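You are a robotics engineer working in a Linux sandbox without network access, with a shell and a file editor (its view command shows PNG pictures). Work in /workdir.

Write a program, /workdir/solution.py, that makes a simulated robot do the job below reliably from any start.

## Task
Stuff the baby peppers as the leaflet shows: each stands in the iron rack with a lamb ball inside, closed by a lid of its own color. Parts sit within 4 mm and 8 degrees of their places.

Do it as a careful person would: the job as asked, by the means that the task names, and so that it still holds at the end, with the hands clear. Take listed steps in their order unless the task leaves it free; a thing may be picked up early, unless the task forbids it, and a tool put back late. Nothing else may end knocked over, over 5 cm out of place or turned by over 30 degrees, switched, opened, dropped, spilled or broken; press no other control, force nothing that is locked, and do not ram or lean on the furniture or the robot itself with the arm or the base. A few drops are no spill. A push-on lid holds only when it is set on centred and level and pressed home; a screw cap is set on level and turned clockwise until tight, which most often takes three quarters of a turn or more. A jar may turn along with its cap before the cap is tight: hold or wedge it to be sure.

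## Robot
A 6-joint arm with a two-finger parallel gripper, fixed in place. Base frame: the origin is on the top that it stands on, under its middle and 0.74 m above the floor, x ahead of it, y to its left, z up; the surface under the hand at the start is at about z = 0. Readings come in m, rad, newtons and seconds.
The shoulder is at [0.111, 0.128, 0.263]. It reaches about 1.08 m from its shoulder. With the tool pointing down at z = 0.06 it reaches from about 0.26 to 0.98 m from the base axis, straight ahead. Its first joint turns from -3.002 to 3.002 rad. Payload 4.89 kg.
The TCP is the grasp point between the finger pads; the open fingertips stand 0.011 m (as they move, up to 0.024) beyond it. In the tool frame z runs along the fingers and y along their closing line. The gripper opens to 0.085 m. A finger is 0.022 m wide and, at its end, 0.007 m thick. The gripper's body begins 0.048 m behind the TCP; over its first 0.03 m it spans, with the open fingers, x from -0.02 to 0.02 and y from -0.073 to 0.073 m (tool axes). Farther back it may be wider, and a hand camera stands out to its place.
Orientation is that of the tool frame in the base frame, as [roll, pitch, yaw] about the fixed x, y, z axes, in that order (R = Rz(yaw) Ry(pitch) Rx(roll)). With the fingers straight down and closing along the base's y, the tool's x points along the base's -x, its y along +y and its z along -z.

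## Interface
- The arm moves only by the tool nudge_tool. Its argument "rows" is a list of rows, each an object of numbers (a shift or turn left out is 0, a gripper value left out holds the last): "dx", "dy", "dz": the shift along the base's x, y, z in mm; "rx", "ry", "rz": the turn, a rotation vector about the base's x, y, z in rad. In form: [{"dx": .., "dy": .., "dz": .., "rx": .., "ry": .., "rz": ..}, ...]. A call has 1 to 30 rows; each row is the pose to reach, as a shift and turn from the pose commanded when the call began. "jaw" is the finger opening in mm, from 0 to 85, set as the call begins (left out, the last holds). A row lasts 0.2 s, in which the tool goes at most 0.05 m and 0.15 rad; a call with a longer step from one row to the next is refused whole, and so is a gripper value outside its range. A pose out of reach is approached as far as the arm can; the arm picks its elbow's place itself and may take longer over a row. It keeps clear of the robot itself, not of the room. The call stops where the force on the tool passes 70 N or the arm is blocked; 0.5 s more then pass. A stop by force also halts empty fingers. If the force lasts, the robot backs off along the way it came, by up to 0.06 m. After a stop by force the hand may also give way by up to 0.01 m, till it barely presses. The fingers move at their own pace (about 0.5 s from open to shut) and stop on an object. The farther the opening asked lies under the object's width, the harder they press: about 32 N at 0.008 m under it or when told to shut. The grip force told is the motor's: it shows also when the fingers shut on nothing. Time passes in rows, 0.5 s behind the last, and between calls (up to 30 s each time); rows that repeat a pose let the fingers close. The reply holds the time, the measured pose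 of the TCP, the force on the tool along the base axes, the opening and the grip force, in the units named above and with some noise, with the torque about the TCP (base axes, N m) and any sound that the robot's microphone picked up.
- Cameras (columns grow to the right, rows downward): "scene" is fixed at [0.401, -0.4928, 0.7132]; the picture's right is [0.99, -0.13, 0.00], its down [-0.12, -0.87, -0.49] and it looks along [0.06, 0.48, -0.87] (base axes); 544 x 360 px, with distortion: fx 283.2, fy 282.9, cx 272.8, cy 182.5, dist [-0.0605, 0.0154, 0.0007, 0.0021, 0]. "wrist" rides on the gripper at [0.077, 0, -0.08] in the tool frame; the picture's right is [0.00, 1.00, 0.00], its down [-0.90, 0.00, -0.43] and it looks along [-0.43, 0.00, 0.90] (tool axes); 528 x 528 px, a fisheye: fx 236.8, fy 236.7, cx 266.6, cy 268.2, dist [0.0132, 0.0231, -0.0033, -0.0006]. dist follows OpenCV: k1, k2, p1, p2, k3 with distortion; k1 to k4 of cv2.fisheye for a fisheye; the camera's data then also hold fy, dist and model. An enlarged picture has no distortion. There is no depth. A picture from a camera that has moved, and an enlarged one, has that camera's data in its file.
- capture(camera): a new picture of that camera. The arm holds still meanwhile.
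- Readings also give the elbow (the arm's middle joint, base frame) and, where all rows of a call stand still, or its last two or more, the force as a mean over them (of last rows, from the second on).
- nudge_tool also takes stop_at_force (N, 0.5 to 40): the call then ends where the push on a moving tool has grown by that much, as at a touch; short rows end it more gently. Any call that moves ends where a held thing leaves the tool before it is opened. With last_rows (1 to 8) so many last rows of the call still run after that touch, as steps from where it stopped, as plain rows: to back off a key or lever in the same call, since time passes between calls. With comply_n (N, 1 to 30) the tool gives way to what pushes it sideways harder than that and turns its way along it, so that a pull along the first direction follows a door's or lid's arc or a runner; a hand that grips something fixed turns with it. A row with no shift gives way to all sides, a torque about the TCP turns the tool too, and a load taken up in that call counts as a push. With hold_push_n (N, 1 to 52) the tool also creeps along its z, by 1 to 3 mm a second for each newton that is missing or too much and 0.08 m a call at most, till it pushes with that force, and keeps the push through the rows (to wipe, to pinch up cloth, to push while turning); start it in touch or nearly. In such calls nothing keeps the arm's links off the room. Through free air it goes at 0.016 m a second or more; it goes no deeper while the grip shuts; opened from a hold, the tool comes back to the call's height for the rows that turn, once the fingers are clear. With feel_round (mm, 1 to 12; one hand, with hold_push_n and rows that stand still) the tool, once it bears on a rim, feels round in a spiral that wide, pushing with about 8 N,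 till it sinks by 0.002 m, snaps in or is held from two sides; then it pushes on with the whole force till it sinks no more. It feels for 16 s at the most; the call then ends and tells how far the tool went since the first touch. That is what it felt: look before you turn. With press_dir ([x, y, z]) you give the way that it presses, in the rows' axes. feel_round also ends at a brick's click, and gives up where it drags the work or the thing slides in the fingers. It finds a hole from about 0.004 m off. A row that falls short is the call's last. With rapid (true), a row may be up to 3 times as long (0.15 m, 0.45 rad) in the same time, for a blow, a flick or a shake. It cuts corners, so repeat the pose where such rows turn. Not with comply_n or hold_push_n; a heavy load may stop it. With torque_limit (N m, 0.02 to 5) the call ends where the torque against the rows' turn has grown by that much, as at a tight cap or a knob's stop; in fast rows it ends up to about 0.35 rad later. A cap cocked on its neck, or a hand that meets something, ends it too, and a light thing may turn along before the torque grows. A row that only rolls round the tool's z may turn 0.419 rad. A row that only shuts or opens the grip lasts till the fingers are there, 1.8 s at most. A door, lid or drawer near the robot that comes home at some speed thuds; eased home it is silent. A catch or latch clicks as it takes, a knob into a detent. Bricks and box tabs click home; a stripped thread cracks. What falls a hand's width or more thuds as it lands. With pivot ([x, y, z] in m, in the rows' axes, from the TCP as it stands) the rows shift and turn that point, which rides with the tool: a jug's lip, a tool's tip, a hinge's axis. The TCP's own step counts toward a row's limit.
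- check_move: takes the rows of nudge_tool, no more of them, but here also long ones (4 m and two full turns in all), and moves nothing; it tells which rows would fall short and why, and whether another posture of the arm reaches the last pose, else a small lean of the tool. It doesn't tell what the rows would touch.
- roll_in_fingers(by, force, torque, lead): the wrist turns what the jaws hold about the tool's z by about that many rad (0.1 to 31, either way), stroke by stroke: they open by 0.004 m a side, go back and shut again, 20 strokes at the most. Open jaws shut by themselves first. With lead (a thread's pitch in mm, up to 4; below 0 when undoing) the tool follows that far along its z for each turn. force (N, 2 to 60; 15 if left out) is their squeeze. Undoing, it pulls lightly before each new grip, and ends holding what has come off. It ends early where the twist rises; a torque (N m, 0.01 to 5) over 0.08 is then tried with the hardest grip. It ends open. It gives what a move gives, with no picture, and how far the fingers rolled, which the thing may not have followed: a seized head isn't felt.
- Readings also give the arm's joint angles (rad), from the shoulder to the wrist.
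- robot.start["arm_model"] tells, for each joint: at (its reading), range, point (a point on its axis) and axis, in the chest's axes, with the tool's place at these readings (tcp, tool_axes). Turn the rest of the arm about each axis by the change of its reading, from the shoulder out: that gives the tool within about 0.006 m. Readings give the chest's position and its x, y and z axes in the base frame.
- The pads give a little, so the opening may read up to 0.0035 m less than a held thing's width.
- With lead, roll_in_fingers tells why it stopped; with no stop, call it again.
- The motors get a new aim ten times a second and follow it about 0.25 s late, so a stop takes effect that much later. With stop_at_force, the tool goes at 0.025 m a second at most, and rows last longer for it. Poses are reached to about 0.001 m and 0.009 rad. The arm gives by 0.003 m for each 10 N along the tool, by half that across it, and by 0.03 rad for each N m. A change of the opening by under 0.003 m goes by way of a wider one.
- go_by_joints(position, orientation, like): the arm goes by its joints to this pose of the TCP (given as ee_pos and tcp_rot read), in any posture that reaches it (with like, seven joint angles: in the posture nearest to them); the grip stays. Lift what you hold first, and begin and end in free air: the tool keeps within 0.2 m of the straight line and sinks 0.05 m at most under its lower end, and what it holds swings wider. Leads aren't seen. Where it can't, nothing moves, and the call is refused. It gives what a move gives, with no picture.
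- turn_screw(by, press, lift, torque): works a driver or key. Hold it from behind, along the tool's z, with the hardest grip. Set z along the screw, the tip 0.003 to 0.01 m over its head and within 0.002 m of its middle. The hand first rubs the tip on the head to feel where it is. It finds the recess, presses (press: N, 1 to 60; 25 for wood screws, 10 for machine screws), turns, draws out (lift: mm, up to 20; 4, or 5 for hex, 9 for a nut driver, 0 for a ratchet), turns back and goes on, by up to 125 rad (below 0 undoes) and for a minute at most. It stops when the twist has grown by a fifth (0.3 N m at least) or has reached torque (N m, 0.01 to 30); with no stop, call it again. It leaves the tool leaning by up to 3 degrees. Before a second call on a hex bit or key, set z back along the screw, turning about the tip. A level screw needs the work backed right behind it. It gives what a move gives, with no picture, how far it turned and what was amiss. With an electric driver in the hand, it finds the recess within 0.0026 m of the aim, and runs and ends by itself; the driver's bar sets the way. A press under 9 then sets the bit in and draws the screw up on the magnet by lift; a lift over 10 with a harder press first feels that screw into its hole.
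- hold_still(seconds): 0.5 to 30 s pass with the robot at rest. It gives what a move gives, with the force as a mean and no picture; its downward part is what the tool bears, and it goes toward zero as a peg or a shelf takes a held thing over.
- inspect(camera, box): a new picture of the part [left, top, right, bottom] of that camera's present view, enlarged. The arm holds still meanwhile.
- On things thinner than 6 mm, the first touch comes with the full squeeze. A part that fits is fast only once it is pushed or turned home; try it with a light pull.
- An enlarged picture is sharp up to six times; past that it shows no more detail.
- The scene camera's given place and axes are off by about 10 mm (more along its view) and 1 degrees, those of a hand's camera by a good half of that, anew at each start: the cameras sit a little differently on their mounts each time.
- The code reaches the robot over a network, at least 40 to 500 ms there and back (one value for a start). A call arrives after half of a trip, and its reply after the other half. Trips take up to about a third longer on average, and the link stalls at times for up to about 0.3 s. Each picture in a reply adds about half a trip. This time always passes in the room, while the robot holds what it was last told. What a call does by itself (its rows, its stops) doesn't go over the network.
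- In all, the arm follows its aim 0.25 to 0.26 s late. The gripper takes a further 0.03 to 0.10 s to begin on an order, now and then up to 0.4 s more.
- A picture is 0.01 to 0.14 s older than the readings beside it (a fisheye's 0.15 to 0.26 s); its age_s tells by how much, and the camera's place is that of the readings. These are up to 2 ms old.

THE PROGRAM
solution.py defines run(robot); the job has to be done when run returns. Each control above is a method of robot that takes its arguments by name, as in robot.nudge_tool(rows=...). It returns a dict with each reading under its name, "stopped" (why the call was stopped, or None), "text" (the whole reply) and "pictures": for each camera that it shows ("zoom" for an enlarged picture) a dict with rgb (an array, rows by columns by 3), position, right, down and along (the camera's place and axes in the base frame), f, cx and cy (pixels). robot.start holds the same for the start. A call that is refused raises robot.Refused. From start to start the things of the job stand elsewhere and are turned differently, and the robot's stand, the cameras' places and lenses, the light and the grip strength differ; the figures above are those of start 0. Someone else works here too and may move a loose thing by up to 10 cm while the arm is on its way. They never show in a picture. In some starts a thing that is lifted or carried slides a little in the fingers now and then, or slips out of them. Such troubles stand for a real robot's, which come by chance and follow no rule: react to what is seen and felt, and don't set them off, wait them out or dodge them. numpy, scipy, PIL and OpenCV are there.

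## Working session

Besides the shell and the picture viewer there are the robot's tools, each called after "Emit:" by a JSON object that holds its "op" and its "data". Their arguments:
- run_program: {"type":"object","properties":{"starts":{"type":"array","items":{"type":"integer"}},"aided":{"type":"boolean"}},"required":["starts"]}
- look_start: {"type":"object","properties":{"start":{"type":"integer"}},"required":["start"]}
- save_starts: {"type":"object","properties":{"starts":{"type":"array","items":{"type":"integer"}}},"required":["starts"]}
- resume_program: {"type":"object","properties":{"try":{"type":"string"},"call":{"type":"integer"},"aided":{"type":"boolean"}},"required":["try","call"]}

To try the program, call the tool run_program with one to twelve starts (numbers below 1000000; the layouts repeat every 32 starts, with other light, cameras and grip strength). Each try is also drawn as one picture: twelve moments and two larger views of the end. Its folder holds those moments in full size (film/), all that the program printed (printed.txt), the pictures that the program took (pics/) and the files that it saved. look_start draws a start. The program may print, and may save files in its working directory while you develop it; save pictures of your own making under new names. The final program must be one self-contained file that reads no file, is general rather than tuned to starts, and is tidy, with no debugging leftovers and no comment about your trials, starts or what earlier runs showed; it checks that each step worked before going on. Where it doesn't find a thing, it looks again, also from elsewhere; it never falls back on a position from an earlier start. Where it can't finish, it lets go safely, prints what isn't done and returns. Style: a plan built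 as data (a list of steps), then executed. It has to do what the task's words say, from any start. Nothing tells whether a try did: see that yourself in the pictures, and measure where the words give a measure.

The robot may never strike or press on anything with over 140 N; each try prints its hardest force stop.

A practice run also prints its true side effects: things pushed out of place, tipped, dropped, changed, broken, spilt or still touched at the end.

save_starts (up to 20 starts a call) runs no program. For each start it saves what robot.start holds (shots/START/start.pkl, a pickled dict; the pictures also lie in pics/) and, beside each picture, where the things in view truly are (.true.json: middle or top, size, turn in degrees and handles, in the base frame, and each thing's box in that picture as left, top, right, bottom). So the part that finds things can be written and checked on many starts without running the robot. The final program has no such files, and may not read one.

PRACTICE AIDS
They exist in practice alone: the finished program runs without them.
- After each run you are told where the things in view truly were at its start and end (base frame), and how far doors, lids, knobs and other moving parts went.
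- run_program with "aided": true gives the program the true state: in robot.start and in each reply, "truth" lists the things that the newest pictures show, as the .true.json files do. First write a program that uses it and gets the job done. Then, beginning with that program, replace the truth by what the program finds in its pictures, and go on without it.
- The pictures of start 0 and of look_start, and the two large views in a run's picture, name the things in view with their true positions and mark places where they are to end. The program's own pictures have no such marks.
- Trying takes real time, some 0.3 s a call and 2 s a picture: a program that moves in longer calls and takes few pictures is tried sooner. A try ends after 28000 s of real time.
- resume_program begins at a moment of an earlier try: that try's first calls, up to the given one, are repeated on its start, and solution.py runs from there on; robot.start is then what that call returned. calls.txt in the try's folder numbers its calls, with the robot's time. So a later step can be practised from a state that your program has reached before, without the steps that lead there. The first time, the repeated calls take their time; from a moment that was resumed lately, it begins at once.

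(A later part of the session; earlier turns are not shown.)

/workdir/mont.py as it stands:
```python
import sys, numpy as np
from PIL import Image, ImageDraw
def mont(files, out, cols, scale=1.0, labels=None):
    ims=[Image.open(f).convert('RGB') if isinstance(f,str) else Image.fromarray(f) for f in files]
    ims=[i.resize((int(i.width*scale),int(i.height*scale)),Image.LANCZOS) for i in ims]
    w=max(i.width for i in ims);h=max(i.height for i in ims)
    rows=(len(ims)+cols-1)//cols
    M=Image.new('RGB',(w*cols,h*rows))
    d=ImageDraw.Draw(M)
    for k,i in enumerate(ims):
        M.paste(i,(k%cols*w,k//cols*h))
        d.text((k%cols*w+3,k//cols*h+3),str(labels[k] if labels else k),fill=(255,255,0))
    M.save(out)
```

Emit:
{"op": "run_program", "data": {"starts": [53,54,55,56,57,58,59,60,61,62,63,64]}}

```text
start 53: the program ran to its end; ended at 670 s after 339 calls; force stops 0; side effects: none; picture: runs/019_start53/film.png
truly, at the start (base frame, m): iron pepper rack middle [0.605, -0.319, 0.016], turned -42.0 degrees; red baby pepper middle [0.505, -0.128, 0.026], turned 139.0 degrees; lamb ball middle [0.679, -0.161, 0.02], turned 134.0 degrees; red pepper lid middle [0.947, -0.373, 0.02], turned 137.0 degrees; yellow baby pepper middle [0.565, 0.032, 0.026], turned 110.0 degrees; lamb ball middle [0.723, -0.206, 0.02], turned -176.0 degrees; yellow pepper lid middle [0.711, -0.494, 0.02], turned 170.0 degrees; green baby pepper middle [0.378, -0.3, 0.026], turned -9.0 degrees; lamb ball middle [0.768, -0.252, 0.02], turned -126.0 degrees; green pepper lid middle [0.861, -0.458, 0.02], turned -44.0 degrees; green baby pepper middle [0.622, -0.059, 0.026], turned 107.0 degrees; lamb ball middle [0.716, -0.124, 0.02], turned -76.0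 degrees; green pepper lid middle [0.796, -0.409, 0.02], turned -45.0 degrees; yellow baby pepper middle [0.403, -0.194, 0.026], turned -97.0 degrees; lamb ball middle [0.766, -0.156, 0.02], turned -147.0 degrees; yellow pepper lid middle [0.829, -0.33, 0.02], turned -71.0 degrees
truly, at the end (base frame, m): iron pepper rack middle [0.605, -0.319, 0.016], turned -42.0 degrees; red baby pepper middle [0.688, -0.342, 0.032], turned 139.0 degrees; red pepper lid middle [0.688, -0.342, 0.072], turned 136.0 degrees; yellow baby pepper middle [0.631, -0.291, 0.032], turned 138.0 degrees; yellow pepper lid middle [0.579, -0.349, 0.072], turned 137.0 degrees; green baby pepper middle [0.637, -0.401, 0.032], turned 48.0 degrees; green pepper lid middle [0.637, -0.401, 0.072], turned -42.0 degrees; green baby pepper middle [0.573, -0.239, 0.032], turned 51.0 degrees; green pepper lid middle [0.573, -0.239, 0.072], turned -42.0 degrees; yellow baby pepper middle [0.579, -0.348, 0.032], turned -135.0 degrees; yellow pepper lid middle [0.633, -0.292, 0.072], turned -44.0 degrees; red baby pepper middle [0.521, -0.296, 0.032], turned -42.0 degrees; red pepper lid middle [0.52, -0.296, 0.072], turned 48.0 degrees; meatball dish middle [0.742, -0.189, 0.005], turned -46.0 degrees; leaflet middle [0.878, -0.021, 0.133], turned -39.0 degrees
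red lid at hole 4: it is not where it was
All six peppers are stuffed and closed.

start 54: the program ran to its end; ended at 614 s after 335 calls; force stops 0; side effects: none; picture: runs/019_start54/film.png
truly, at the start (base frame, m): iron pepper rack middle [0.28, 0.633, 0.016], turned 45.0 degrees; red baby pepper middle [0.174, 0.481, 0.026], turned -150.0 degrees; lamb ball middle [0.146, 0.689, 0.02], turned -135.0 degrees; red pepper lid middle [0.325, 0.961, 0.02], turned 122.0 degrees; yellow baby pepper middle [0.009, 0.663, 0.026], turned -109.0 degrees; lamb ball middle [0.2, 0.725, 0.02], turned 32.0 degrees; yellow pepper lid middle [0.464, 0.621, 0.02], turned -73.0 degrees; green baby pepper middle [0.254, 0.26, 0.026], turned 39.0 degrees; lamb ball middle [0.237, 0.78, 0.02], turned -35.0 degrees; green pepper lid middle [0.466, 0.847, 0.02], turned 146.0 degrees; green baby pepper middle [0.034, 0.574, 0.026], turned -46.0 degrees; lamb ball middle [0.109, 0.726, 0.02], turned 15.0 degrees; green pepper lid middle [0.423, 0.754, 0.02], turned 24.0 degrees; yellow baby pepper middle [0.223, 0.417, 0.026], turned -13.0 degrees; lamb ball middle [0.155, 0.771, 0.02], turned 65.0 degrees; yellow pepper lid middle [0.37, 0.876, 0.02], turned -69.0 degrees
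truly, at the end (base frame, m): iron pepper rack middle [0.28, 0.633, 0.016], turned 45.0 degrees; red baby pepper middle [0.307, 0.716, 0.032], turned -134.0 degrees; red pepper lid middle [0.306, 0.717, 0.072], turned 135.0 degrees; yellow baby pepper middle [0.252, 0.66, 0.032], turned -134.0 degrees; yellow pepper lid middle [0.308, 0.608, 0.072], turned -43.0 degrees; green baby pepper middle [0.197, 0.603, 0.032], turned -47.0 degrees; green pepper lid middle [0.365, 0.66, 0.072], turned 136.0 degrees; green baby pepper middle [0.364, 0.66, 0.032], turned -45.0 degrees; green pepper lid middle [0.197, 0.602, 0.072], turned 46.0 degrees; yellow baby pepper middle [0.307, 0.607, 0.032], turned -48.0 degrees; yellow pepper lid middle [0.253, 0.659, 0.072], turned -44.0 degrees; red baby pepper middle [0.252, 0.55, 0.032], turned 45.0 degrees; red pepper lid middle [0.252, 0.549, 0.072], turned 136.0 degrees; meatball dish middle [0.173, 0.753, 0.005], turned 45.0 degrees; leaflet middle [0.056, 0.927, 0.133], turned 43.0 degrees
All six peppers are stuffed and closed.

start 55: the program ran to its end; ended at 578 s after 342 calls; force stops 0; side effects: none; picture: runs/019_start55/film.png
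truly, at the start (base frame, m): iron pepper rack middle [0.24, -0.655, 0.016], turned -90.0 degrees; red baby pepper middle [0.253, -0.466, 0.026], turned -115.0 degrees; lamb ball middle [0.384, -0.591, 0.02], turned 90.0 degrees; red pepper lid middle [0.404, -0.922, 0.02], turned -42.0 degrees; yellow baby pepper middle [0.442, -0.388, 0.026], turned 124.0 degrees; lamb ball middle [0.37, -0.661, 0.02], turned 77.0 degrees; yellow pepper lid middle [0.032, -0.752, 0.02], turned -51.0 degrees; green baby pepper middle [0.173, -0.378, 0.026], turned 51.0 degrees; lamb ball middle [0.384, -0.719, 0.02], turned -170.0 degrees; green pepper lid middle [0.18, -0.839, 0.02], turned 175.0 degrees; green baby pepper middle [0.336, -0.468, 0.026], turned -19.0 degrees; lamb ball middle [0.443, -0.467, 0.016], turned 67.0 degrees; green pepper lid middle [0.262, -0.877, 0.02], turned -82.0 degrees; yellow baby pepper middle [-0.038, -0.591, 0.026], turned 158.0 degrees; lamb ball middle [0.436, -0.655, 0.02], turned -70.0 degrees; yellow pepper lid middle [0.383, -0.811, 0.02], turned 172.0 degrees
truly, at the end (base frame, m): iron pepper rack middle [0.24, -0.655, 0.016], turned -90.0 degrees; red baby pepper middle [0.28, -0.732, 0.032], turned -90.0 degrees; red pepper lid middle [0.281, -0.733, 0.072], turned -89.0 degrees; yellow baby pepper middle [0.278, -0.656, 0.032], turned 179.0 degrees; yellow pepper lid middle [0.203, -0.655, 0.072], turned 1.0 degrees; green baby pepper middle [0.279, -0.575, 0.032], turned 90.0 degrees; green pepper lid middle [0.278, -0.576, 0.072], turned 179.0 degrees; green baby pepper middle [0.202, -0.734, 0.032], turned -90.0 degrees; green pepper lid middle [0.201, -0.733, 0.072], turned -91.0 degrees; yellow baby pepper middle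 [0.203, -0.655, 0.032], turned -88.0 degrees; yellow pepper lid middle [0.28, -0.655, 0.072], turned 179.0 degrees; red baby pepper middle [0.201, -0.578, 0.032], turned 0.0 degrees; red pepper lid middle [0.202, -0.58, 0.072], turned -89.0 degrees; meatball dish middle [0.41, -0.655, 0.005], turned -90.0 degrees; leaflet middle [0.593, -0.645, 0.133], turned -89.0 degrees
All six peppers are stuffed and closed.

start 56: the program ran to its end; ended at 620 s after 325 calls; force stops 0; side effects: none; picture: runs/019_start56/film.png
truly, at the start (base frame, m): iron pepper rack middle [0.293, 0.633, 0.016], turned 45.0 degrees; red baby pepper middle [0.134, 0.492, 0.026], turned 39.0 degrees; lamb ball middle [0.146, 0.689, 0.02], turned -135.0 degrees; red pepper lid middle [0.332, 0.963, 0.02], turned 17.0 degrees; yellow baby pepper middle [0.005, 0.561, 0.026], turned 106.0 degrees; lamb ball middle [0.191, 0.735, 0.02], turned -85.0 degrees; yellow pepper lid middle [0.576, 0.637, 0.02], turned -26.0 degrees; green baby pepper middle [0.16, 0.392, 0.026], turned 52.0 degrees; lamb ball middle [0.291, 0.81, 0.016], turned 29.0 degrees; green pepper lid middle [0.4, 0.906, 0.02], turned -47.0 degrees; green baby pepper middle [0.074, 0.622, 0.026], turned -63.0 degrees; lamb ball middle [0.109, 0.726, 0.02], turned 15.0 degrees; green pepper lid middle [0.473, 0.729, 0.02], turned 9.0 degrees; yellow baby pepper middle [0.375, 0.463, 0.026], turned -122.0 degrees; lamb ball middle [0.155, 0.771, 0.02], turned 65.0 degrees; yellow pepper lid middle [0.349, 0.85, 0.02], turned 77.0 degrees
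truly, at the end (base frame, m): iron pepper rack middle [0.293, 0.633, 0.016], turned 45.0 degrees; red baby pepper middle [0.321, 0.716, 0.032], turned 45.0 degrees; red pepper lid middle [0.32, 0.715, 0.072], turned -46.0 degrees; yellow baby pepper middle [0.267, 0.66, 0.032], turned 46.0 degrees; yellow pepper lid middle [0.267, 0.66, 0.072], turned 44.0 degrees; green baby pepper middle [0.211, 0.606, 0.032], turned 45.0 degrees; green pepper lid middle [0.375, 0.659, 0.072], turned -45.0 degrees; green baby pepper middle [0.375, 0.66, 0.032], turned -46.0 degrees; green pepper lid middle [0.21, 0.606, 0.072], turned 46.0 degrees; yellow baby pepper middle [0.32, 0.605, 0.032], turned -46.0 degrees; yellow pepper lid middle [0.32, 0.605, 0.072], turned 44.0 degrees; red baby pepper middle [0.266, 0.55, 0.032], turned -136.0 degrees; red pepper lid middle [0.265, 0.55, 0.072], turned 136.0 degrees; meatball dish middle [0.173, 0.753, 0.005], turned 45.0 degrees; leaflet middle [0.037, 0.886, 0.133], turned 42.0 degrees
All six peppers are stuffed and closed.

start 57: the program ran to its end; ended at 590 s after 339 calls; force stops 0; side effects: none; picture: runs/019_start57/film.png
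truly, at the start (base frame, m): iron pepper rack middle [0.605, 0.24, 0.016], turned 0.0 degrees; red baby pepper middle [0.403, 0.229, 0.026], turned 117.0 degrees; lamb ball middle [0.532, 0.378, 0.02], turned -176.0 degrees; red pepper lid middle [0.898, 0.383, 0.02], turned -156.0 degrees; yellow baby pepper middle [0.332, 0.381, 0.026], turned -156.0 degrees; lamb ball middle [0.596, 0.382, 0.02], turned -126.0 degrees; yellow pepper lid middle [0.746, 0.049, 0.02], turned 35.0 degrees; green baby pepper middle [0.334, 0.048, 0.026], turned -174.0 degrees; lamb ball middle [0.66, 0.386, 0.02], turned -76.0 degrees; green pepper lid middle [0.875, 0.261, 0.02], turned -79.0 degrees; green baby pepper middle [0.42, 0.33, 0.026], turned 164.0 degrees; lamb ball middle [0.529, 0.43, 0.02], turned -26.0 degrees; green pepper lid middle [0.8, 0.248, 0.02], turned 104.0 degrees; yellow baby pepper middle [0.461, 0.066, 0.026], turned -54.0 degrees; lamb ball middle [0.593, 0.434, 0.02], turned 24.0 degrees; yellow pepper lid middle [0.791, 0.339, 0.02], turned 123.0 degrees
truly, at the end (base frame, m): iron pepper rack middle [0.605, 0.24, 0.016], turned 0.0 degrees; red baby pepper middle [0.683, 0.277, 0.032], turned 90.0 degrees; red pepper lid middle [0.684, 0.277, 0.072], turned 179.0 degrees; yellow baby pepper middle [0.605, 0.202, 0.032], turned 180.0 degrees; yellow pepper lid middle [0.605, 0.202, 0.072], turned 90.0 degrees; green baby pepper middle [0.528, 0.279, 0.032], turned -180.0 degrees; green pepper lid middle [0.684, 0.2, 0.072], turned -90.0 degrees; green baby pepper middle [0.684, 0.2, 0.032], turned -179.0 degrees; green pepper lid middle [0.527, 0.279, 0.072], turned 89.0 degrees; yellow baby pepper middle [0.605, 0.28, 0.032], turned 1.0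 degrees; yellow pepper lid middle [0.606, 0.28, 0.072], turned 91.0 degrees; red baby pepper middle [0.529, 0.202, 0.032], turned 90.0 degrees; red pepper lid middle [0.529, 0.201, 0.072], turned 180.0 degrees; meatball dish middle [0.594, 0.408, 0.005], turned 4.0 degrees; leaflet middle [0.569, 0.591, 0.133], turned 1.0 degrees
green pepper at hole 1: it is not where it was
All six peppers are stuffed and closed.

start 58: the program ran to its end; ended at 585 s after 339 calls; force stops 0; side effects: none; picture: runs/019_start58/film.png
truly, at the start (base frame, m): iron pepper rack middle [0.295, 0.626, 0.016], turned 41.0 degrees; red baby pepper middle [0.103, 0.54, 0.026], turned -136.0 degrees; lamb ball middle [0.146, 0.689, 0.02], turned -135.0 degrees; red pepper lid middle [0.397, 0.916, 0.02], turned 151.0 degrees; yellow baby pepper middle [0.013, 0.516, 0.026], turned -106.0 degrees; lamb ball middle [0.191, 0.735, 0.02], turned -85.0 degrees; yellow pepper lid middle [0.466, 0.737, 0.02], turned 146.0 degrees; green baby pepper middle [0.346, 0.382, 0.026], turned -22.0 degrees; lamb ball middle [0.254, 0.779, 0.02], turned 20.0 degrees; green pepper lid middle [0.462, 0.84, 0.02], turned -36.0 degrees; green baby pepper middle [0.035, 0.654, 0.026], turned -142.0 degrees; lamb ball middle [0.109, 0.726, 0.02], turned 15.0 degrees; green pepper lid middle [0.363, 0.829, 0.02], turned 51.0 degrees; yellow baby pepper middle [0.145, 0.468, 0.026], turned 4.0 degrees; lamb ball middle [0.155, 0.771, 0.02], turned 65.0 degrees; yellow pepper lid middle [0.285, 0.876, 0.02], turned 89.0 degrees
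truly, at the end (base frame, m): iron pepper rack middle [0.295, 0.626, 0.016], turned 41.0 degrees; red baby pepper middle [0.327, 0.707, 0.032], turned -139.0 degrees; red pepper lid middle [0.327, 0.708, 0.072], turned 131.0 degrees; yellow baby pepper middle [0.32, 0.597, 0.032], turned -139.0 degrees; yellow pepper lid middle [0.321, 0.597, 0.072], turned 132.0 degrees; green baby pepper middle [0.379, 0.648, 0.032], turned 41.0 degrees; green pepper lid middle [0.378, 0.647, 0.072], turned -49.0 degrees; green baby pepper middle [0.211, 0.606, 0.032], turned 132.0 degrees; green pepper lid middle [0.21, 0.606, 0.072], turned 42.0 degrees; yellow baby pepper middle [0.269, 0.655, 0.032], turned 36.0 degrees; yellow pepper lid middle [0.268, 0.655, 0.072], turned 41.0 degrees; red baby pepper middle [0.261, 0.545, 0.032], turned -139.0 degrees; red pepper lid middle [0.262, 0.544, 0.072], turned 41.0 degrees; meatball dish middle [0.173, 0.753, 0.005], turned 45.0 degrees; leaflet middle [0.049, 0.909, 0.133], turned 48.0 degrees
All six peppers are stuffed and closed.

start 59: the program ran to its end; ended at 573 s after 327 calls; force stops 0; side effects: none; picture: runs/019_start59/film.png
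truly, at the start (base frame, m): iron pepper rack middle [0.607, 0.216, 0.016], turned 4.0 degrees; red baby pepper middle [0.398, 0.251, 0.026], turned -95.0 degrees; lamb ball middle [0.478, 0.368, 0.018], turned -112.0 degrees; red pepper lid middle [0.858, 0.451, 0.02], turned 113.0 degrees; yellow baby pepper middle [0.323, 0.424, 0.026], turned -122.0 degrees; lamb ball middle [0.556, 0.357, 0.02], turned 61.0 degrees; yellow pepper lid middle [0.798, 0.19, 0.02], turned -127.0 degrees; green baby pepper middle [0.291, 0.137, 0.026], turned -163.0 degrees; lamb ball middle [0.657, 0.368, 0.02], turned -78.0 degrees; green pepper lid middle [0.879, 0.36, 0.02], turned -85.0 degrees; green baby pepper middle [0.406, 0.354, 0.026], turned -63.0 degrees; lamb ball middle [0.433, 0.457, 0.016], turned -152.0 degrees; green pepper lid middle [0.798, 0.3, 0.02], turned -12.0 degrees; yellow baby pepper middle [0.483, 0.048, 0.026], turned -112.0 degrees; lamb ball middle [0.591, 0.417, 0.02], turned 22.0 degrees; yellow pepper lid middle [0.87, 0.285, 0.02], turned -179.0 degrees
truly, at the end (base frame, m): iron pepper rack middle [0.607, 0.216, 0.016], turned 4.0 degrees; red baby pepper middle [0.682, 0.261, 0.032], turned -86.0 degrees; red pepper lid middle [0.683, 0.261, 0.072], turned 95.0 degrees; yellow baby pepper middle [0.605, 0.255, 0.032], turned -86.0 degrees; yellow pepper lid middle [0.61, 0.178, 0.072], turned -86.0 degrees; green baby pepper middle [0.527, 0.249, 0.032], turned -178.0 degrees; green pepper lid middle [0.689, 0.184, 0.072], turned -86.0 degrees; green baby pepper middle [0.689, 0.183, 0.032], turned -86.0 degrees; green pepper lid middle [0.526, 0.249, 0.072], turned 4.0 degrees; yellow baby pepper middle [0.61, 0.177, 0.032],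 turned -86.0 degrees; yellow pepper lid middle [0.605, 0.256, 0.072], turned -176.0 degrees; red baby pepper middle [0.532, 0.173, 0.032], turned 4.0 degrees; red pepper lid middle [0.532, 0.173, 0.072], turned 94.0 degrees; meatball dish middle [0.593, 0.395, 0.005], turned 2.0 degrees; leaflet middle [0.591, 0.604, 0.133], turned 2.0 degrees
red lid at hole 4: the move was stopped: stopped in row 8: the held thing left the tool; the commanded pose is now the measured one
All six peppers are stuffed and closed.

start 60: the program ran to its end; ended at 559 s after 330 calls; force stops 0; side effects: none; picture: runs/019_start60/film.png
truly, at the start (base frame, m): iron pepper rack middle [0.6, 0.211, 0.016], turned -3.0 degrees; red baby pepper middle [0.399, 0.281, 0.026], turned 179.0 degrees; lamb ball middle [0.51, 0.359, 0.02], turned 179.0 degrees; red pepper lid middle [0.899, 0.381, 0.02], turned -171.0 degrees; yellow baby pepper middle [0.326, 0.389, 0.026], turned -147.0 degrees; lamb ball middle [0.574, 0.358, 0.02], turned -131.0 degrees; yellow pepper lid middle [0.807, 0.132, 0.02], turned 171.0 degrees; green baby pepper middle [0.287, 0.142, 0.026], turned 11.0 degrees; lamb ball middle [0.638, 0.358, 0.02], turned -81.0 degrees; green pepper lid middle [0.881, 0.286, 0.02], turned -64.0 degrees; green baby pepper middle [0.425, 0.398, 0.026], turned -82.0 degrees; lamb ball middle [0.511, 0.411, 0.02], turned -31.0 degrees; green pepper lid middle [0.797, 0.214, 0.02], turned 21.0 degrees; yellow baby pepper middle [0.401, 0.17, 0.026], turned -37.0 degrees; lamb ball middle [0.597, 0.415, 0.02], turned 105.0 degrees; yellow pepper lid middle [0.816, 0.405, 0.02], turned 31.0 degrees
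truly, at the end (base frame, m): iron pepper rack middle [0.6, 0.211, 0.016], turned -3.0 degrees; red baby pepper middle [0.681, 0.245, 0.032], turned 177.0 degrees; red pepper lid middle [0.68, 0.246, 0.072], turned 176.0 degrees; yellow baby pepper middle [0.602, 0.249, 0.032], turned -180.0 degrees; yellow pepper lid middle [0.598, 0.172, 0.072], turned 178.0 degrees; green baby pepper middle [0.524, 0.253, 0.032], turned -3.0 degrees; green pepper lid middle [0.677, 0.167, 0.072], turned -93.0 degrees; green baby pepper middle [0.678, 0.167, 0.032], turned -94.0 degrees; green pepper lid middle [0.524, 0.254, 0.072], turned -4.0 degrees; yellow baby pepper middle [0.598, 0.171, 0.032], turned -2.0 degrees; yellow pepper lid middle [0.602, 0.249, 0.072], turned -3.0 degrees; red baby pepper middle [0.52, 0.176, 0.032], turned -4.0 degrees; red pepper lid middle [0.519, 0.176, 0.072], turned -3.0 degrees; meatball dish middle [0.574, 0.384, 0.005], turned -1.0 degrees; leaflet middle [0.584, 0.606, 0.133], turned -4.0 degrees
All six peppers are stuffed and closed.

start 61: the program ran to its end; ended at 644 s after 351 calls; force stops 0; side effects: none; picture: runs/019_start61/film.png
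truly, at the start (base frame, m): iron pepper rack middle [0.605, 0.24, 0.016], turned 0.0 degrees; red baby pepper middle [0.426, 0.332, 0.026], turned -175.0 degrees; lamb ball middle [0.529, 0.381, 0.02], turned 178.0 degrees; red pepper lid middle [0.872, 0.435, 0.02], turned -22.0 degrees; yellow baby pepper middle [0.331, 0.307, 0.026], turned -147.0 degrees; lamb ball middle [0.593, 0.378, 0.02], turned -132.0 degrees; yellow pepper lid middle [0.698, 0.069, 0.02], turned 141.0 degrees; green baby pepper middle [0.38, 0.222, 0.026], turned 59.0 degrees; lamb ball middle [0.657, 0.376, 0.02], turned -82.0 degrees; green pepper lid middle [0.903, 0.21, 0.02], turned 11.0 degrees; green baby pepper middle [0.431, 0.438, 0.026], turned 93.0 degrees; lamb ball middle [0.531, 0.433, 0.02], turned -32.0 degrees; green pepper lid middle [0.823, 0.297, 0.02], turned -32.0 degrees; yellow baby pepper middle [0.462, 0.082, 0.026], turned -29.0 degrees; lamb ball middle [0.595, 0.43, 0.02], turned 18.0 degrees; yellow pepper lid middle [0.763, 0.399, 0.02], turned -39.0 degrees
truly, at the end (base frame, m): iron pepper rack middle [0.605, 0.24, 0.016], turned 0.0 degrees; red baby pepper middle [0.684, 0.278, 0.032], turned -179.0 degrees; red pepper lid middle [0.684, 0.278, 0.072], turned 0.0 degrees; yellow baby pepper middle [0.605, 0.279, 0.032], turned 179.0 degrees; yellow pepper lid middle [0.605, 0.199, 0.072], turned -180.0 degrees; green baby pepper middle [0.683, 0.202, 0.032], turned 89.0 degrees; green pepper lid middle [0.682, 0.202, 0.072], turned -1.0 degrees; green baby pepper middle [0.527, 0.278, 0.032], turned 90.0 degrees; green pepper lid middle [0.527, 0.278, 0.072], turned 0.0 degrees; yellow baby pepper middle [0.604, 0.199, 0.032], turned 0.0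 degrees; yellow pepper lid middle [0.605, 0.279, 0.072], turned -91.0 degrees; red baby pepper middle [0.527, 0.2, 0.032], turned -90.0 degrees; red pepper lid middle [0.527, 0.199, 0.072], turned 0.0 degrees; meatball dish middle [0.594, 0.404, 0.005], turned -2.0 degrees; leaflet middle [0.677, 0.609, 0.133], turned 3.0 degrees
yellow pepper at hole 2: the fingers did not get hold of it
All six peppers are stuffed and closed.

start 62: the program ran to its end; ended at 532 s after 306 calls; force stops 0; side effects: none; picture: runs/019_start62/film.png
truly, at the start (base frame, m): iron pepper rack middle [0.562, -0.213, 0.016], turned -45.0 degrees; red baby pepper middle [0.422, -0.084, 0.026], turned 124.0 degrees; lamb ball middle [0.619, -0.076, 0.02], turned 135.0 degrees; red pepper lid middle [0.92, -0.236, 0.02], turned 86.0 degrees; yellow baby pepper middle [0.506, 0.102, 0.026], turned -2.0 degrees; lamb ball middle [0.664, -0.121, 0.02], turned -175.0 degrees; yellow pepper lid middle [0.565, -0.407, 0.02], turned -16.0 degrees; green baby pepper middle [0.251, -0.109, 0.026], turned -136.0 degrees; lamb ball middle [0.709, -0.166, 0.02], turned -125.0 degrees; green pepper lid middle [0.846, -0.329, 0.02], turned 119.0 degrees; green baby pepper middle [0.574, 0.024, 0.026], turned -52.0 degrees; lamb ball middle [0.655, -0.039, 0.02], turned -75.0 degrees; green pepper lid middle [0.661, -0.368, 0.02], turned -56.0 degrees; yellow baby pepper middle [0.336, -0.139, 0.026], turned 12.0 degrees; lamb ball middle [0.701, -0.084, 0.02], turned -25.0 degrees; yellow pepper lid middle [0.777, -0.265, 0.02], turned -42.0 degrees
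truly, at the end (base frame, m): iron pepper rack middle [0.562, -0.213, 0.016], turned -45.0 degrees; red baby pepper middle [0.645, -0.24, 0.032], turned 134.0 degrees; red pepper lid middle [0.644, -0.24, 0.072], turned 47.0 degrees; yellow baby pepper middle [0.589, -0.185, 0.032], turned -45.0 degrees; yellow pepper lid middle [0.536, -0.242, 0.072], turned -45.0 degrees; green baby pepper middle [0.535, -0.131, 0.032], turned -135.0 degrees; green pepper lid middle [0.589, -0.295, 0.072], turned 136.0 degrees; green baby pepper middle [0.59, -0.296, 0.032], turned -135.0 degrees; green pepper lid middle [0.533, -0.131, 0.072], turned -44.0 degrees; yellow baby pepper middle [0.536, -0.241, 0.032], turned 45.0 degrees; yellow pepper lid middle [0.588, -0.186, 0.072], turned -45.0 degrees; red baby pepper middle [0.48, -0.186, 0.032], turned -135.0 degrees; red pepper lid middle [0.479, -0.186, 0.072], turned 46.0 degrees; meatball dish middle [0.682, -0.103, 0.005], turned -45.0 degrees; leaflet middle [0.806, 0.05, 0.133], turned -50.0 degrees
All six peppers are stuffed and closed.

start 63: the program ran to its end; ended at 593 s after 345 calls; force stops 0; side effects: none; picture: runs/019_start63/film.png
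truly, at the start (base frame, m): iron pepper rack middle [0.301, 0.628, 0.016], turned 41.0 degrees; red baby pepper middle [0.134, 0.517, 0.026], turned -146.0 degrees; lamb ball middle [0.158, 0.689, 0.02], turned -134.0 degrees; red pepper lid middle [0.344, 0.948, 0.02], turned -39.0 degrees; yellow baby pepper middle [-0.005, 0.528, 0.026], turned -110.0 degrees; lamb ball middle [0.203, 0.735, 0.02], turned -84.0 degrees; yellow pepper lid middle [0.475, 0.597, 0.02], turned -81.0 degrees; green baby pepper middle [0.214, 0.244, 0.026], turned 52.0 degrees; lamb ball middle [0.247, 0.781, 0.02], turned -34.0 degrees; green pepper lid middle [0.475, 0.852, 0.02], turned -21.0 degrees; green baby pepper middle [0.082, 0.617, 0.026], turned 11.0 degrees; lamb ball middle [0.121, 0.725, 0.02], turned 16.0 degrees; green pepper lid middle [0.403, 0.82, 0.02], turned 46.0 degrees; yellow baby pepper middle [0.157, 0.437, 0.026], turned 50.0 degrees; lamb ball middle [0.166, 0.771, 0.02], turned 66.0 degrees; yellow pepper lid middle [0.274, 0.876, 0.02], turned -84.0 degrees
truly, at the end (base frame, m): iron pepper rack middle [0.301, 0.628, 0.016], turned 41.0 degrees; red baby pepper middle [0.335, 0.709, 0.032], turned -139.0 degrees; red pepper lid middle [0.335, 0.709, 0.072], turned -50.0 degrees; yellow baby pepper middle [0.326, 0.599, 0.032], turned -139.0 degrees; yellow pepper lid middle [0.325, 0.599, 0.072], turned -49.0 degrees; green baby pepper middle [0.217, 0.605, 0.032], turned 40.0 degrees; green pepper lid middle [0.385, 0.649, 0.072], turned -48.0 degrees; green baby pepper middle [0.385, 0.65, 0.032], turned -49.0 degrees; green pepper lid middle [0.217, 0.606, 0.072], turned 40.0 degrees; yellow baby pepper middle [0.276, 0.656, 0.032],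 turned 41.0 degrees; yellow pepper lid middle [0.276, 0.654, 0.072], turned -138.0 degrees; red baby pepper middle [0.267, 0.547, 0.032], turned 41.0 degrees; red pepper lid middle [0.267, 0.546, 0.072], turned 41.0 degrees; meatball dish middle [0.184, 0.753, 0.005], turned 46.0 degrees; leaflet middle [-0.011, 0.844, 0.133], turned 49.0 degrees
All six peppers are stuffed and closed.

start 64: the program ran to its end; ended at 1445 s after 737 calls; force stops 0; side effects: none; picture: runs/019_start64/film.png
truly, at the start (base frame, m): iron pepper rack middle [0.562, -0.223, 0.016], turned -45.0 degrees; red baby pepper middle [0.403, -0.106, 0.026], turned -45.0 degrees; lamb ball middle [0.643, -0.095, 0.02], turned 130.0 degrees; red pepper lid middle [0.844, -0.351, 0.02], turned 142.0 degrees; yellow baby pepper middle [0.503, 0.124, 0.026], turned 30.0 degrees; lamb ball middle [0.684, -0.144, 0.02], turned -180.0 degrees; yellow pepper lid middle [0.497, -0.46, 0.02], turned -163.0 degrees; green baby pepper middle [0.201, -0.117, 0.026], turned -67.0 degrees; lamb ball middle [0.726, -0.193, 0.02], turned -130.0 degrees; green pepper lid middle [0.774, -0.39, 0.02], turned -46.0 degrees; green baby pepper middle [0.503, -0.027, 0.026], turned -139.0 degrees; lamb ball middle [0.561, 0.065, 0.016], turned -43.0 degrees; green pepper lid middle [0.725, -0.336, 0.02], turned -46.0 degrees; yellow baby pepper middle [0.299, -0.158, 0.026], turned -31.0 degrees; lamb ball middle [0.724, -0.11, 0.02], turned -30.0 degrees; yellow pepper lid middle [0.786, -0.259, 0.02], turned -22.0 degrees
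truly, at the end (base frame, m): iron pepper rack middle [0.562, -0.223, 0.016], turned -45.0 degrees; red baby pepper middle [0.645, -0.25, 0.032], turned -45.0 degrees; lamb ball middle [0.64, -0.084, 0.02], turned 134.0 degrees; red pepper lid middle [0.646, -0.248, 0.072], turned 135.0 degrees; yellow baby pepper middle [0.573, -0.085, 0.026], turned 33.0 degrees; yellow pepper lid middle [0.537, -0.249, 0.072], turned -135.0 degrees; green baby pepper middle [0.535, -0.139, 0.032], turned -134.0 degrees; green pepper lid middle [0.589, -0.304, 0.072], turned -44.0 degrees; green baby pepper middle [0.589, -0.304, 0.032], turned -135.0 degrees; green pepper lid middle [0.535, -0.139, 0.072], turned -43.0 degrees; yellow baby pepper middle [0.536, -0.249, 0.032], turned -45.0 degrees; yellow pepper lid middle [0.786, -0.259, 0.02], turned -22.0 degrees; red baby pepper middle [0.48, -0.195, 0.032], turned -47.0 degrees; red pepper lid middle [0.48, -0.195, 0.072], turned 46.0 degrees; meatball dish middle [0.696, -0.126, 0.005], turned -50.0 degrees; leaflet middle [0.788, 0.057, 0.133], turned -43.0 degrees
yellow pepper at hole 2: the fingers did not get hold of it
yellow pepper at hole 5: the move was stopped: stopped in row 14: the held thing left the tool; the commanded pose is now the measured one
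yellow pepper at hole 5: the fingers did not get hold of it
yellow pepper at hole 5: the fingers did not get hold of it
yellow pepper at hole 5: the fingers did not get hold of it
yellow pepper at hole 5: the fingers did not get hold of it
yellow pepper at hole 5: the fingers did not get hold of it
yellow pepper at hole 5: the fingers did not get hold of it
yellow pepper at hole 5: the fingers did not get hold of it
yellow pepper at hole 5: the fingers did not get hold of it
yellow pepper at hole 5: the fingers did not get hold of it
yellow pepper at hole 5: the fingers did not get hold of it
yellow pepper at hole 5: the fingers did not get hold of it
yellow pepper at hole 5: the fingers did not get hold of it
yellow pepper at hole 5: the fingers did not get hold of it
yellow pepper at hole 5: the fingers did not get hold of it
yellow pepper at hole 5: the fingers did not get hold of it
yellow pepper at hole 5: the fingers did not get hold of it
yellow pepper at hole 5: the fingers did not get hold of it
yellow pepper at hole 5: the fingers did not get hold of it
yellow pepper at hole 5: the fingers did not get hold of it
yellow pepper at hole 5: the fingers did not get hold of it
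yellow pepper at hole 5: the fingers did not get hold of it
yellow pepper at hole 5: the fingers did not get hold of it
yellow pepper at hole 5: the fingers did not get hold of it
Not done: yellow pepper at hole 5, lamb ball at hole 5, yellow lid at hole 5
```

```bash
cd /workdir; ls runs/019_start64 runs/019_start64/pics | head -30; ls runs/019_start64/pics | wc -l; sed -n 20,140p runs/019_start64/calls.txt | cut -c1-220
```

```text
runs/019_start64:
calls.txt
film
film.png
pics
printed.txt
solution.py

runs/019_start64/pics:
000_scene.json
000_scene.png
000_wrist.json
000_wrist.png
001_scene.json
001_scene.png
004_wrist.json
004_wrist.png
007_wrist.json
007_wrist.png
009_wrist.json
009_wrist.png
012_wrist.json
012_wrist.png
014_wrist.json
014_wrist.png
017_zoom.json
017_zoom.png
019_zoom.json
019_zoom.png
022_zoom.json
482
20 35.8 s inspect
21 42.5 s nudge_tool
22 42.6 s inspect
23 44.0 s nudge_tool
24 47.6 s nudge_tool
25 48.6 s nudge_tool
26 52.4 s nudge_tool
27 52.5 s inspect
28 53.8 s nudge_tool
29 55.0 s nudge_tool
30 57.4 s nudge_tool
31 59.0 s nudge_tool
32 59.9 s nudge_tool
33 61.4 s nudge_tool
34 63.8 s nudge_tool
35 63.9 s inspect
36 68.1 s nudge_tool
37 68.2 s inspect
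38 69.6 s nudge_tool
39 73.2 s nudge_tool
40 74.2 s nudge_tool
41 77.8 s nudge_tool
42 77.9 s inspect
43 79.2 s nudge_tool
44 80.4 s nudge_tool
45 81.6 s nudge_tool
46 84.0 s nudge_tool
47 85.7 s nudge_tool
48 86.7 s nudge_tool
49 88.1 s nudge_tool
50 90.6 s nudge_tool
51 90.7 s inspect
52 95.3 s nudge_tool
53 95.4 s inspect
54 96.8 s nudge_tool
55 98.0 s nudge_tool
56 101.6 s nudge_tool
57 102.6 s nudge_tool
58 103.6 s nudge_tool
59 105.0 s nudge_tool
60 109.5 s nudge_tool
61 109.5 s capture
62 113.3 s nudge_tool
63 113.4 s capture
64 117.1 s nudge_tool
65 117.2 s capture
66 121.7 s nudge_tool
67 121.8 s inspect
68 127.2 s nudge_tool
69 127.2 s inspect
70 132.6 s nudge_tool
71 132.7 s inspect
72 140.0 s nudge_tool
73 140.1 s inspect
74 141.6 s nudge_tool
75 145.2 s nudge_tool
76 146.2 s nudge_tool
77 149.4 s nudge_tool
78 149.5 s inspect
79 150.8 s nudge_tool
80 152.0 s nudge_tool
81 154.4 s nudge_tool
82 155.9 s nudge_tool
83 156.9 s nudge_tool
84 158.3 s nudge_tool
85 160.8 s nudge_tool
86 160.9 s inspect
87 166.0 s nudge_tool
88 166.1 s inspect
89 167.5 s nudge_tool
90 170.9 s nudge_tool
91 171.9 s nudge_tool
92 175.3 s nudge_tool
93 178.8 s nudge_tool
94 178.9 s capture
95 182.6 s nudge_tool
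96 182.7 s capture
97 186.4 s nudge_tool
98 186.5 s capture
99 190.7 s nudge_tool
100 190.7 s inspect
101 196.0 s nudge_tool
102 196.1 s inspect
103 201.4 s nudge_tool
104 201.5 s inspect
105 206.6 s nudge_tool
106 206.7 s inspect
107 208.1 s nudge_tool
108 209.3 s nudge_tool
109 212.9 s nudge_tool
110 213.7 s nudge_tool
111 215.1 s nudge_tool
112 217.9 s nudge_tool
113 218.0 s capture
114 221.9 s nudge_tool
115 222.0 s capture
116 225.7 s nudge_tool
117 225.8 s capture
118 229.9 s nudge_tool
119 230.0 s inspect
120 235.4 s nudge_tool
121 235.5 s inspect
122 240.9 s nudge_tool
123 241.0 s inspect
124 246.7 s nudge_tool
125 246.8 s inspect
126 248.1 s nudge_tool
127 249.3 s nudge_tool
128 253.1 s nudge_tool
129 253.8 s nudge_tool
130 255.2 s nudge_tool
131 258.1 s nudge_tool
132 258.2 s capture
133 261.9 s nudge_tool
134 262.0 s capture
135 265.7 s nudge_tool
136 265.8 s capture
137 269.8 s nudge_tool
138 269.9 s inspect
139 275.2 s nudge_tool
140 275.3 s inspect
```

View /workdir/runs/019_start64/film.png

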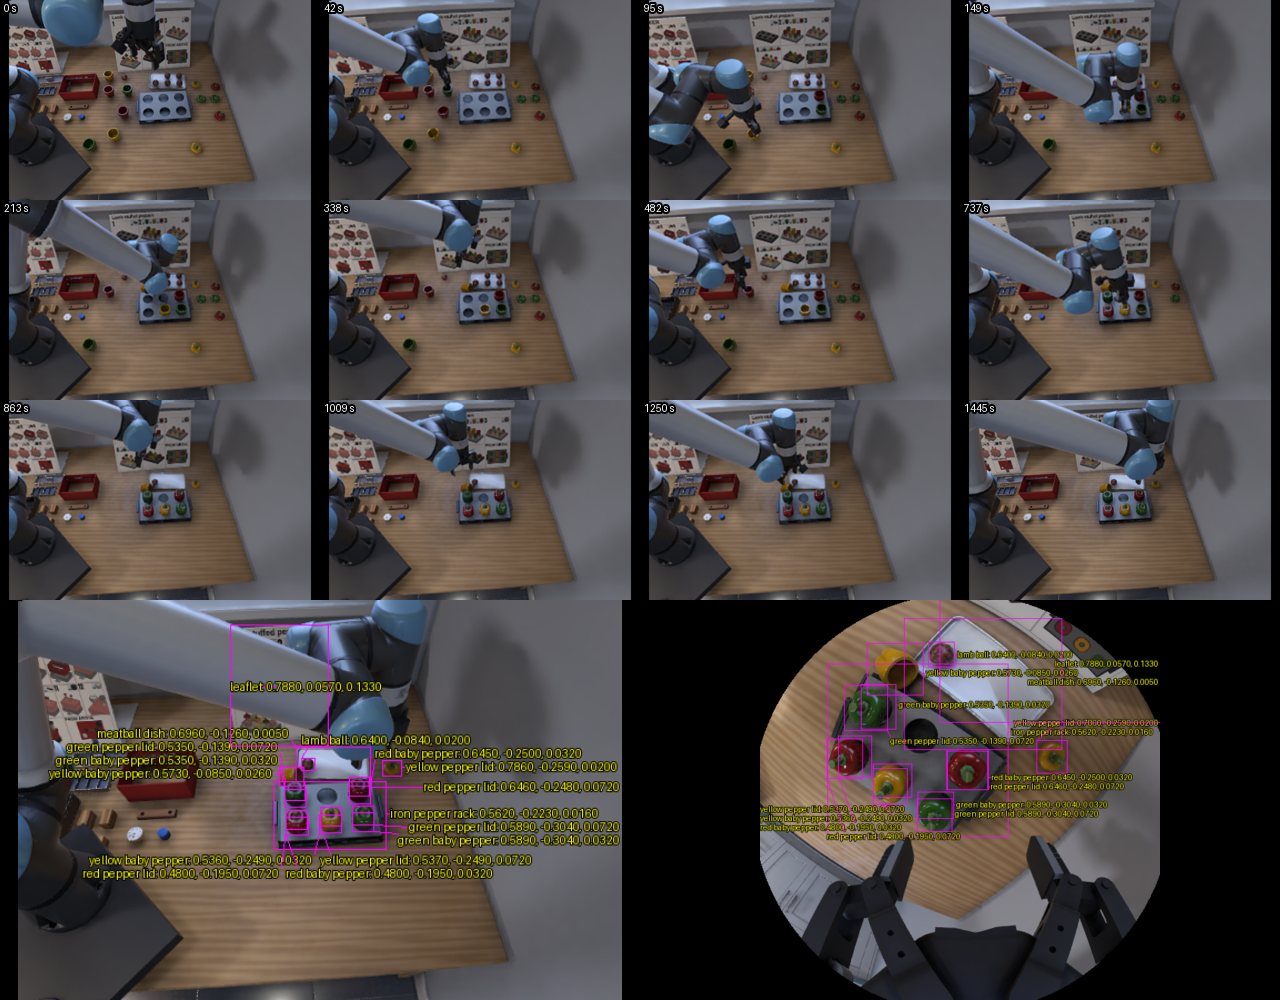

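```bash
cd /workdir && python3 -c "
from mont import mont
d='runs/019_start64/pics/'
ks=[88,100,102,104,106,119,121,123,125,138,140,142]
mont([d+f'{k:03d}_zoom.png' for k in ks],'v/a.png',4,0.62,labels=ks)"; cat runs/019_start64/pics/106_zoom.json | head -60 | tr -d '\n ' 
```

```text
{"position":[0.5003,-0.2005,0.2298],"right":[0.8119,0.5837,-0.0008],"down":[0.5286,-0.7347,0.4253],"along":[0.2477,-0.3457,-0.905],"f":1004.6,"cx":226.9,"cy":422.0,"age_s":0.197}Traceback (most recent call last):
  File "<string>", line 5, in <module>
    mont([d+f'{k:03d}_zoom.png' for k in ks],'v/a.png',4,0.62,labels=ks)
    ~~~~^^^^^^^^^^^^^^^^^^^^^^^^^^^^^^^^^^^^^^^^^^^^^^^^^^^^^^^^^^^^^^^^
  File "/workdir/mont.py", line 4, in mont
    ims=[Image.open(f).convert('RGB') if isinstance(f,str) else Image.fromarray(f) for f in files]
         ~~~~~~~~~~^^^
    fp = builtins.open(filename, "rb")
FileNotFoundError: [Errno 2] No such file or directory: 'runs/019_start64/pics/100_zoom.png'
```

```bash
cd /workdir && ls runs/019_start64/pics/*zoom.png | sed 's/.*\///;s/_zoom.png//' | head -50 | tr '\n' ' '; python3 -c "
from mont import mont
import glob
fs=[f for f in sorted(glob.glob('runs/019_start64/pics/*_zoom.png')) if 85<int(f.split('/')[-1][:3])<150][:12]
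mont(fs,'v/a.png',4,0.62,labels=[f.split('/')[-1][:3] for f in fs])"
```

```text
017 019 022 024 027 033 043 046 052 063 066 083 086 088 091 097 106 108 123 125 128 130 145 147 150 152 167 169 171 174 189 191 194 196 211 213 216 218 232 234 236 239 254 256 258 260 272 274 276 279 
```

View /workdir/v/a.png

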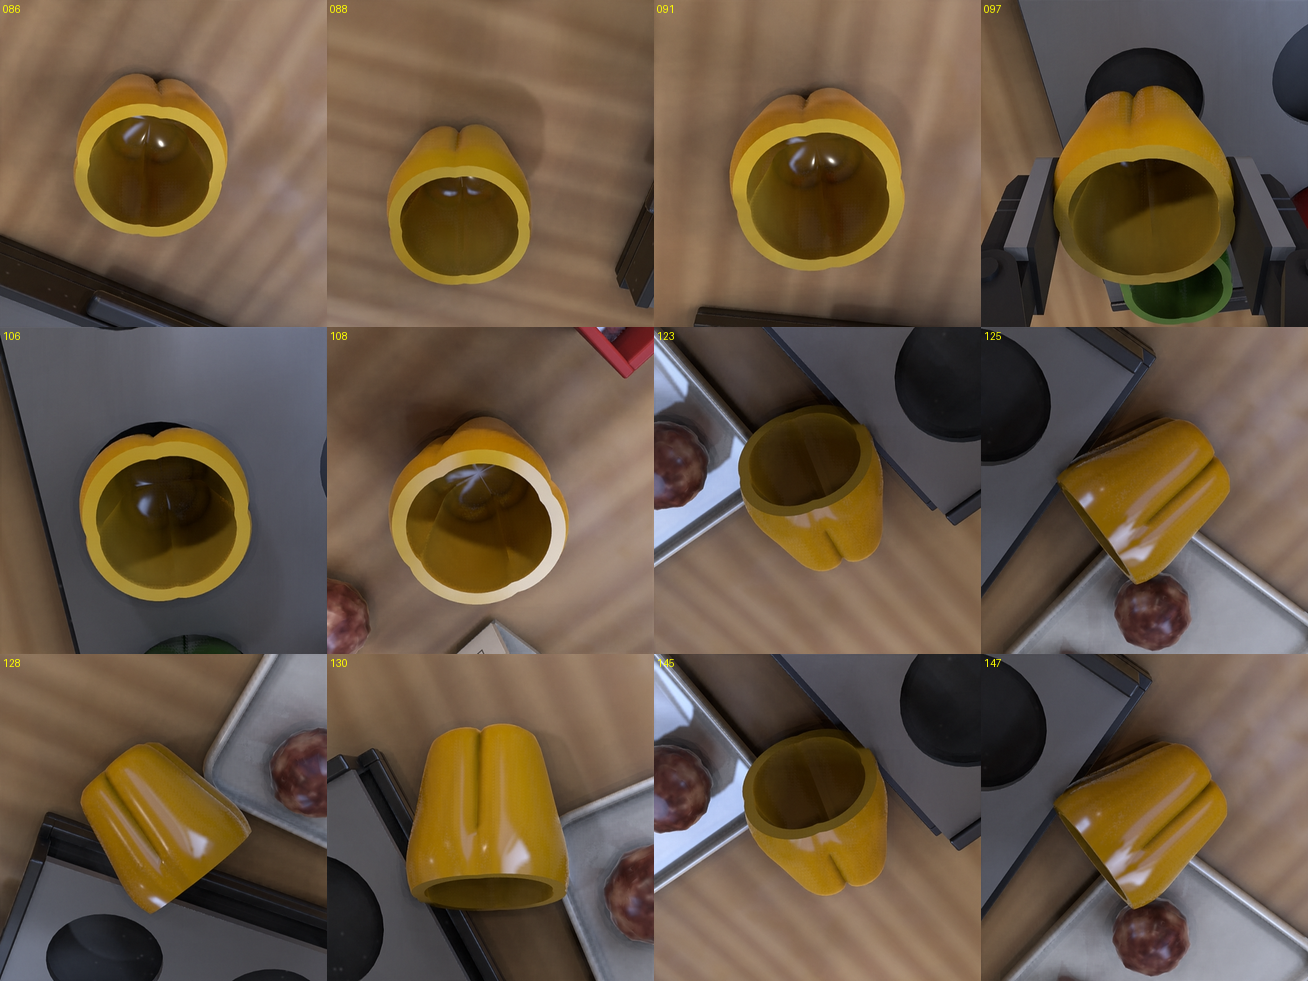

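```bash
cd /workdir && grep -v '^$' runs/017_start1/printed.txt | cut -c1-170 | grep -B6 -A3 "did not get hold" | grep -vE "find_strays" | head -70
```

```text
   [485] look_at_seat/best_fit green lid 0.00 at [0.375 0.648 0.061] moved [-0.6  0.5 -1.4] tilt 1 
   [497] search/find_pose green lid 0.88 at [0.401 0.729 0.02 ] moved [-2.5 17.1 16.8] tilt 126 | err [ 0.4 -0.2 -1.2] yaw -1 true tilt 125
TRUE [([0.399, 0.721, 0.015], 125)]
   grasp cost 10.48 tilt 19 width 0.048
   [499] pick_up/find_again green lid 0.85 at [0.401 0.729 0.02 ] moved [-0.   0.2  0. ] tilt 126 | err [ 0.4  0.  -1.2] yaw -1 true tilt 125
green lid at hole 6: the fingers did not get hold of it
   [515] search/find_pose green lid 0.88 at [0.401 0.729 0.02 ] moved [ 7.  17.8 -3.6] tilt 126 | err [ 0.5 -0.1 -1.3] yaw 0 true tilt 125
TRUE [([0.399, 0.721, 0.015], 125)]
   grasp cost 9.93 tilt 21 width 0.048
   [517] pick_up/find_again green lid 0.84 at [0.401 0.729 0.02 ] moved [-0.2  0.1  0. ] tilt 126 | err [ 0.3 -0.  -1.3] yaw 1 true tilt 125
green lid at hole 6: the fingers did not get hold of it
   [535] search/find_pose green lid 0.89 at [0.401 0.729 0.02 ] moved [ 7.1 17.9 -3.5] tilt 126 | err [ 0.5 -0.1 -1.3] yaw -0 true tilt 125
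TRUE [([0.399, 0.721, 0.015], 125)]
   grasp cost 10.03 tilt 20 width 0.048
   [537] pick_up/find_again green lid 0.84 at [0.401 0.729 0.02 ] moved [-0.2  0.4  0. ] tilt 126 | err [ 0.4  0.3 -1.3] yaw -0 true tilt 125
green lid at hole 6: the fingers did not get hold of it
   [552] search/find_pose green lid 0.89 at [0.401 0.729 0.02 ] moved [-1.  21.8  8.7] tilt 126 | err [ 0.4 -0.2 -1.3] yaw -1 true tilt 125
TRUE [([0.399, 0.721, 0.015], 125)]
   grasp cost 10.30 tilt 19 width 0.048
   [554] pick_up/find_again green lid 0.85 at [0.401 0.729 0.02 ] moved [-0.2  0.5 -0. ] tilt 126 | err [ 0.2  0.3 -1.3] yaw -2 true tilt 125
green lid at hole 6: the fingers did not get hold of it
   [569] search/find_pose green lid 0.88 at [0.401 0.729 0.02 ] moved [ 7.2 17.7 -3.6] tilt 126 | err [ 0.6  0.  -1.3] yaw 0 true tilt 125
TRUE [([0.399, 0.721, 0.015], 125)]
```

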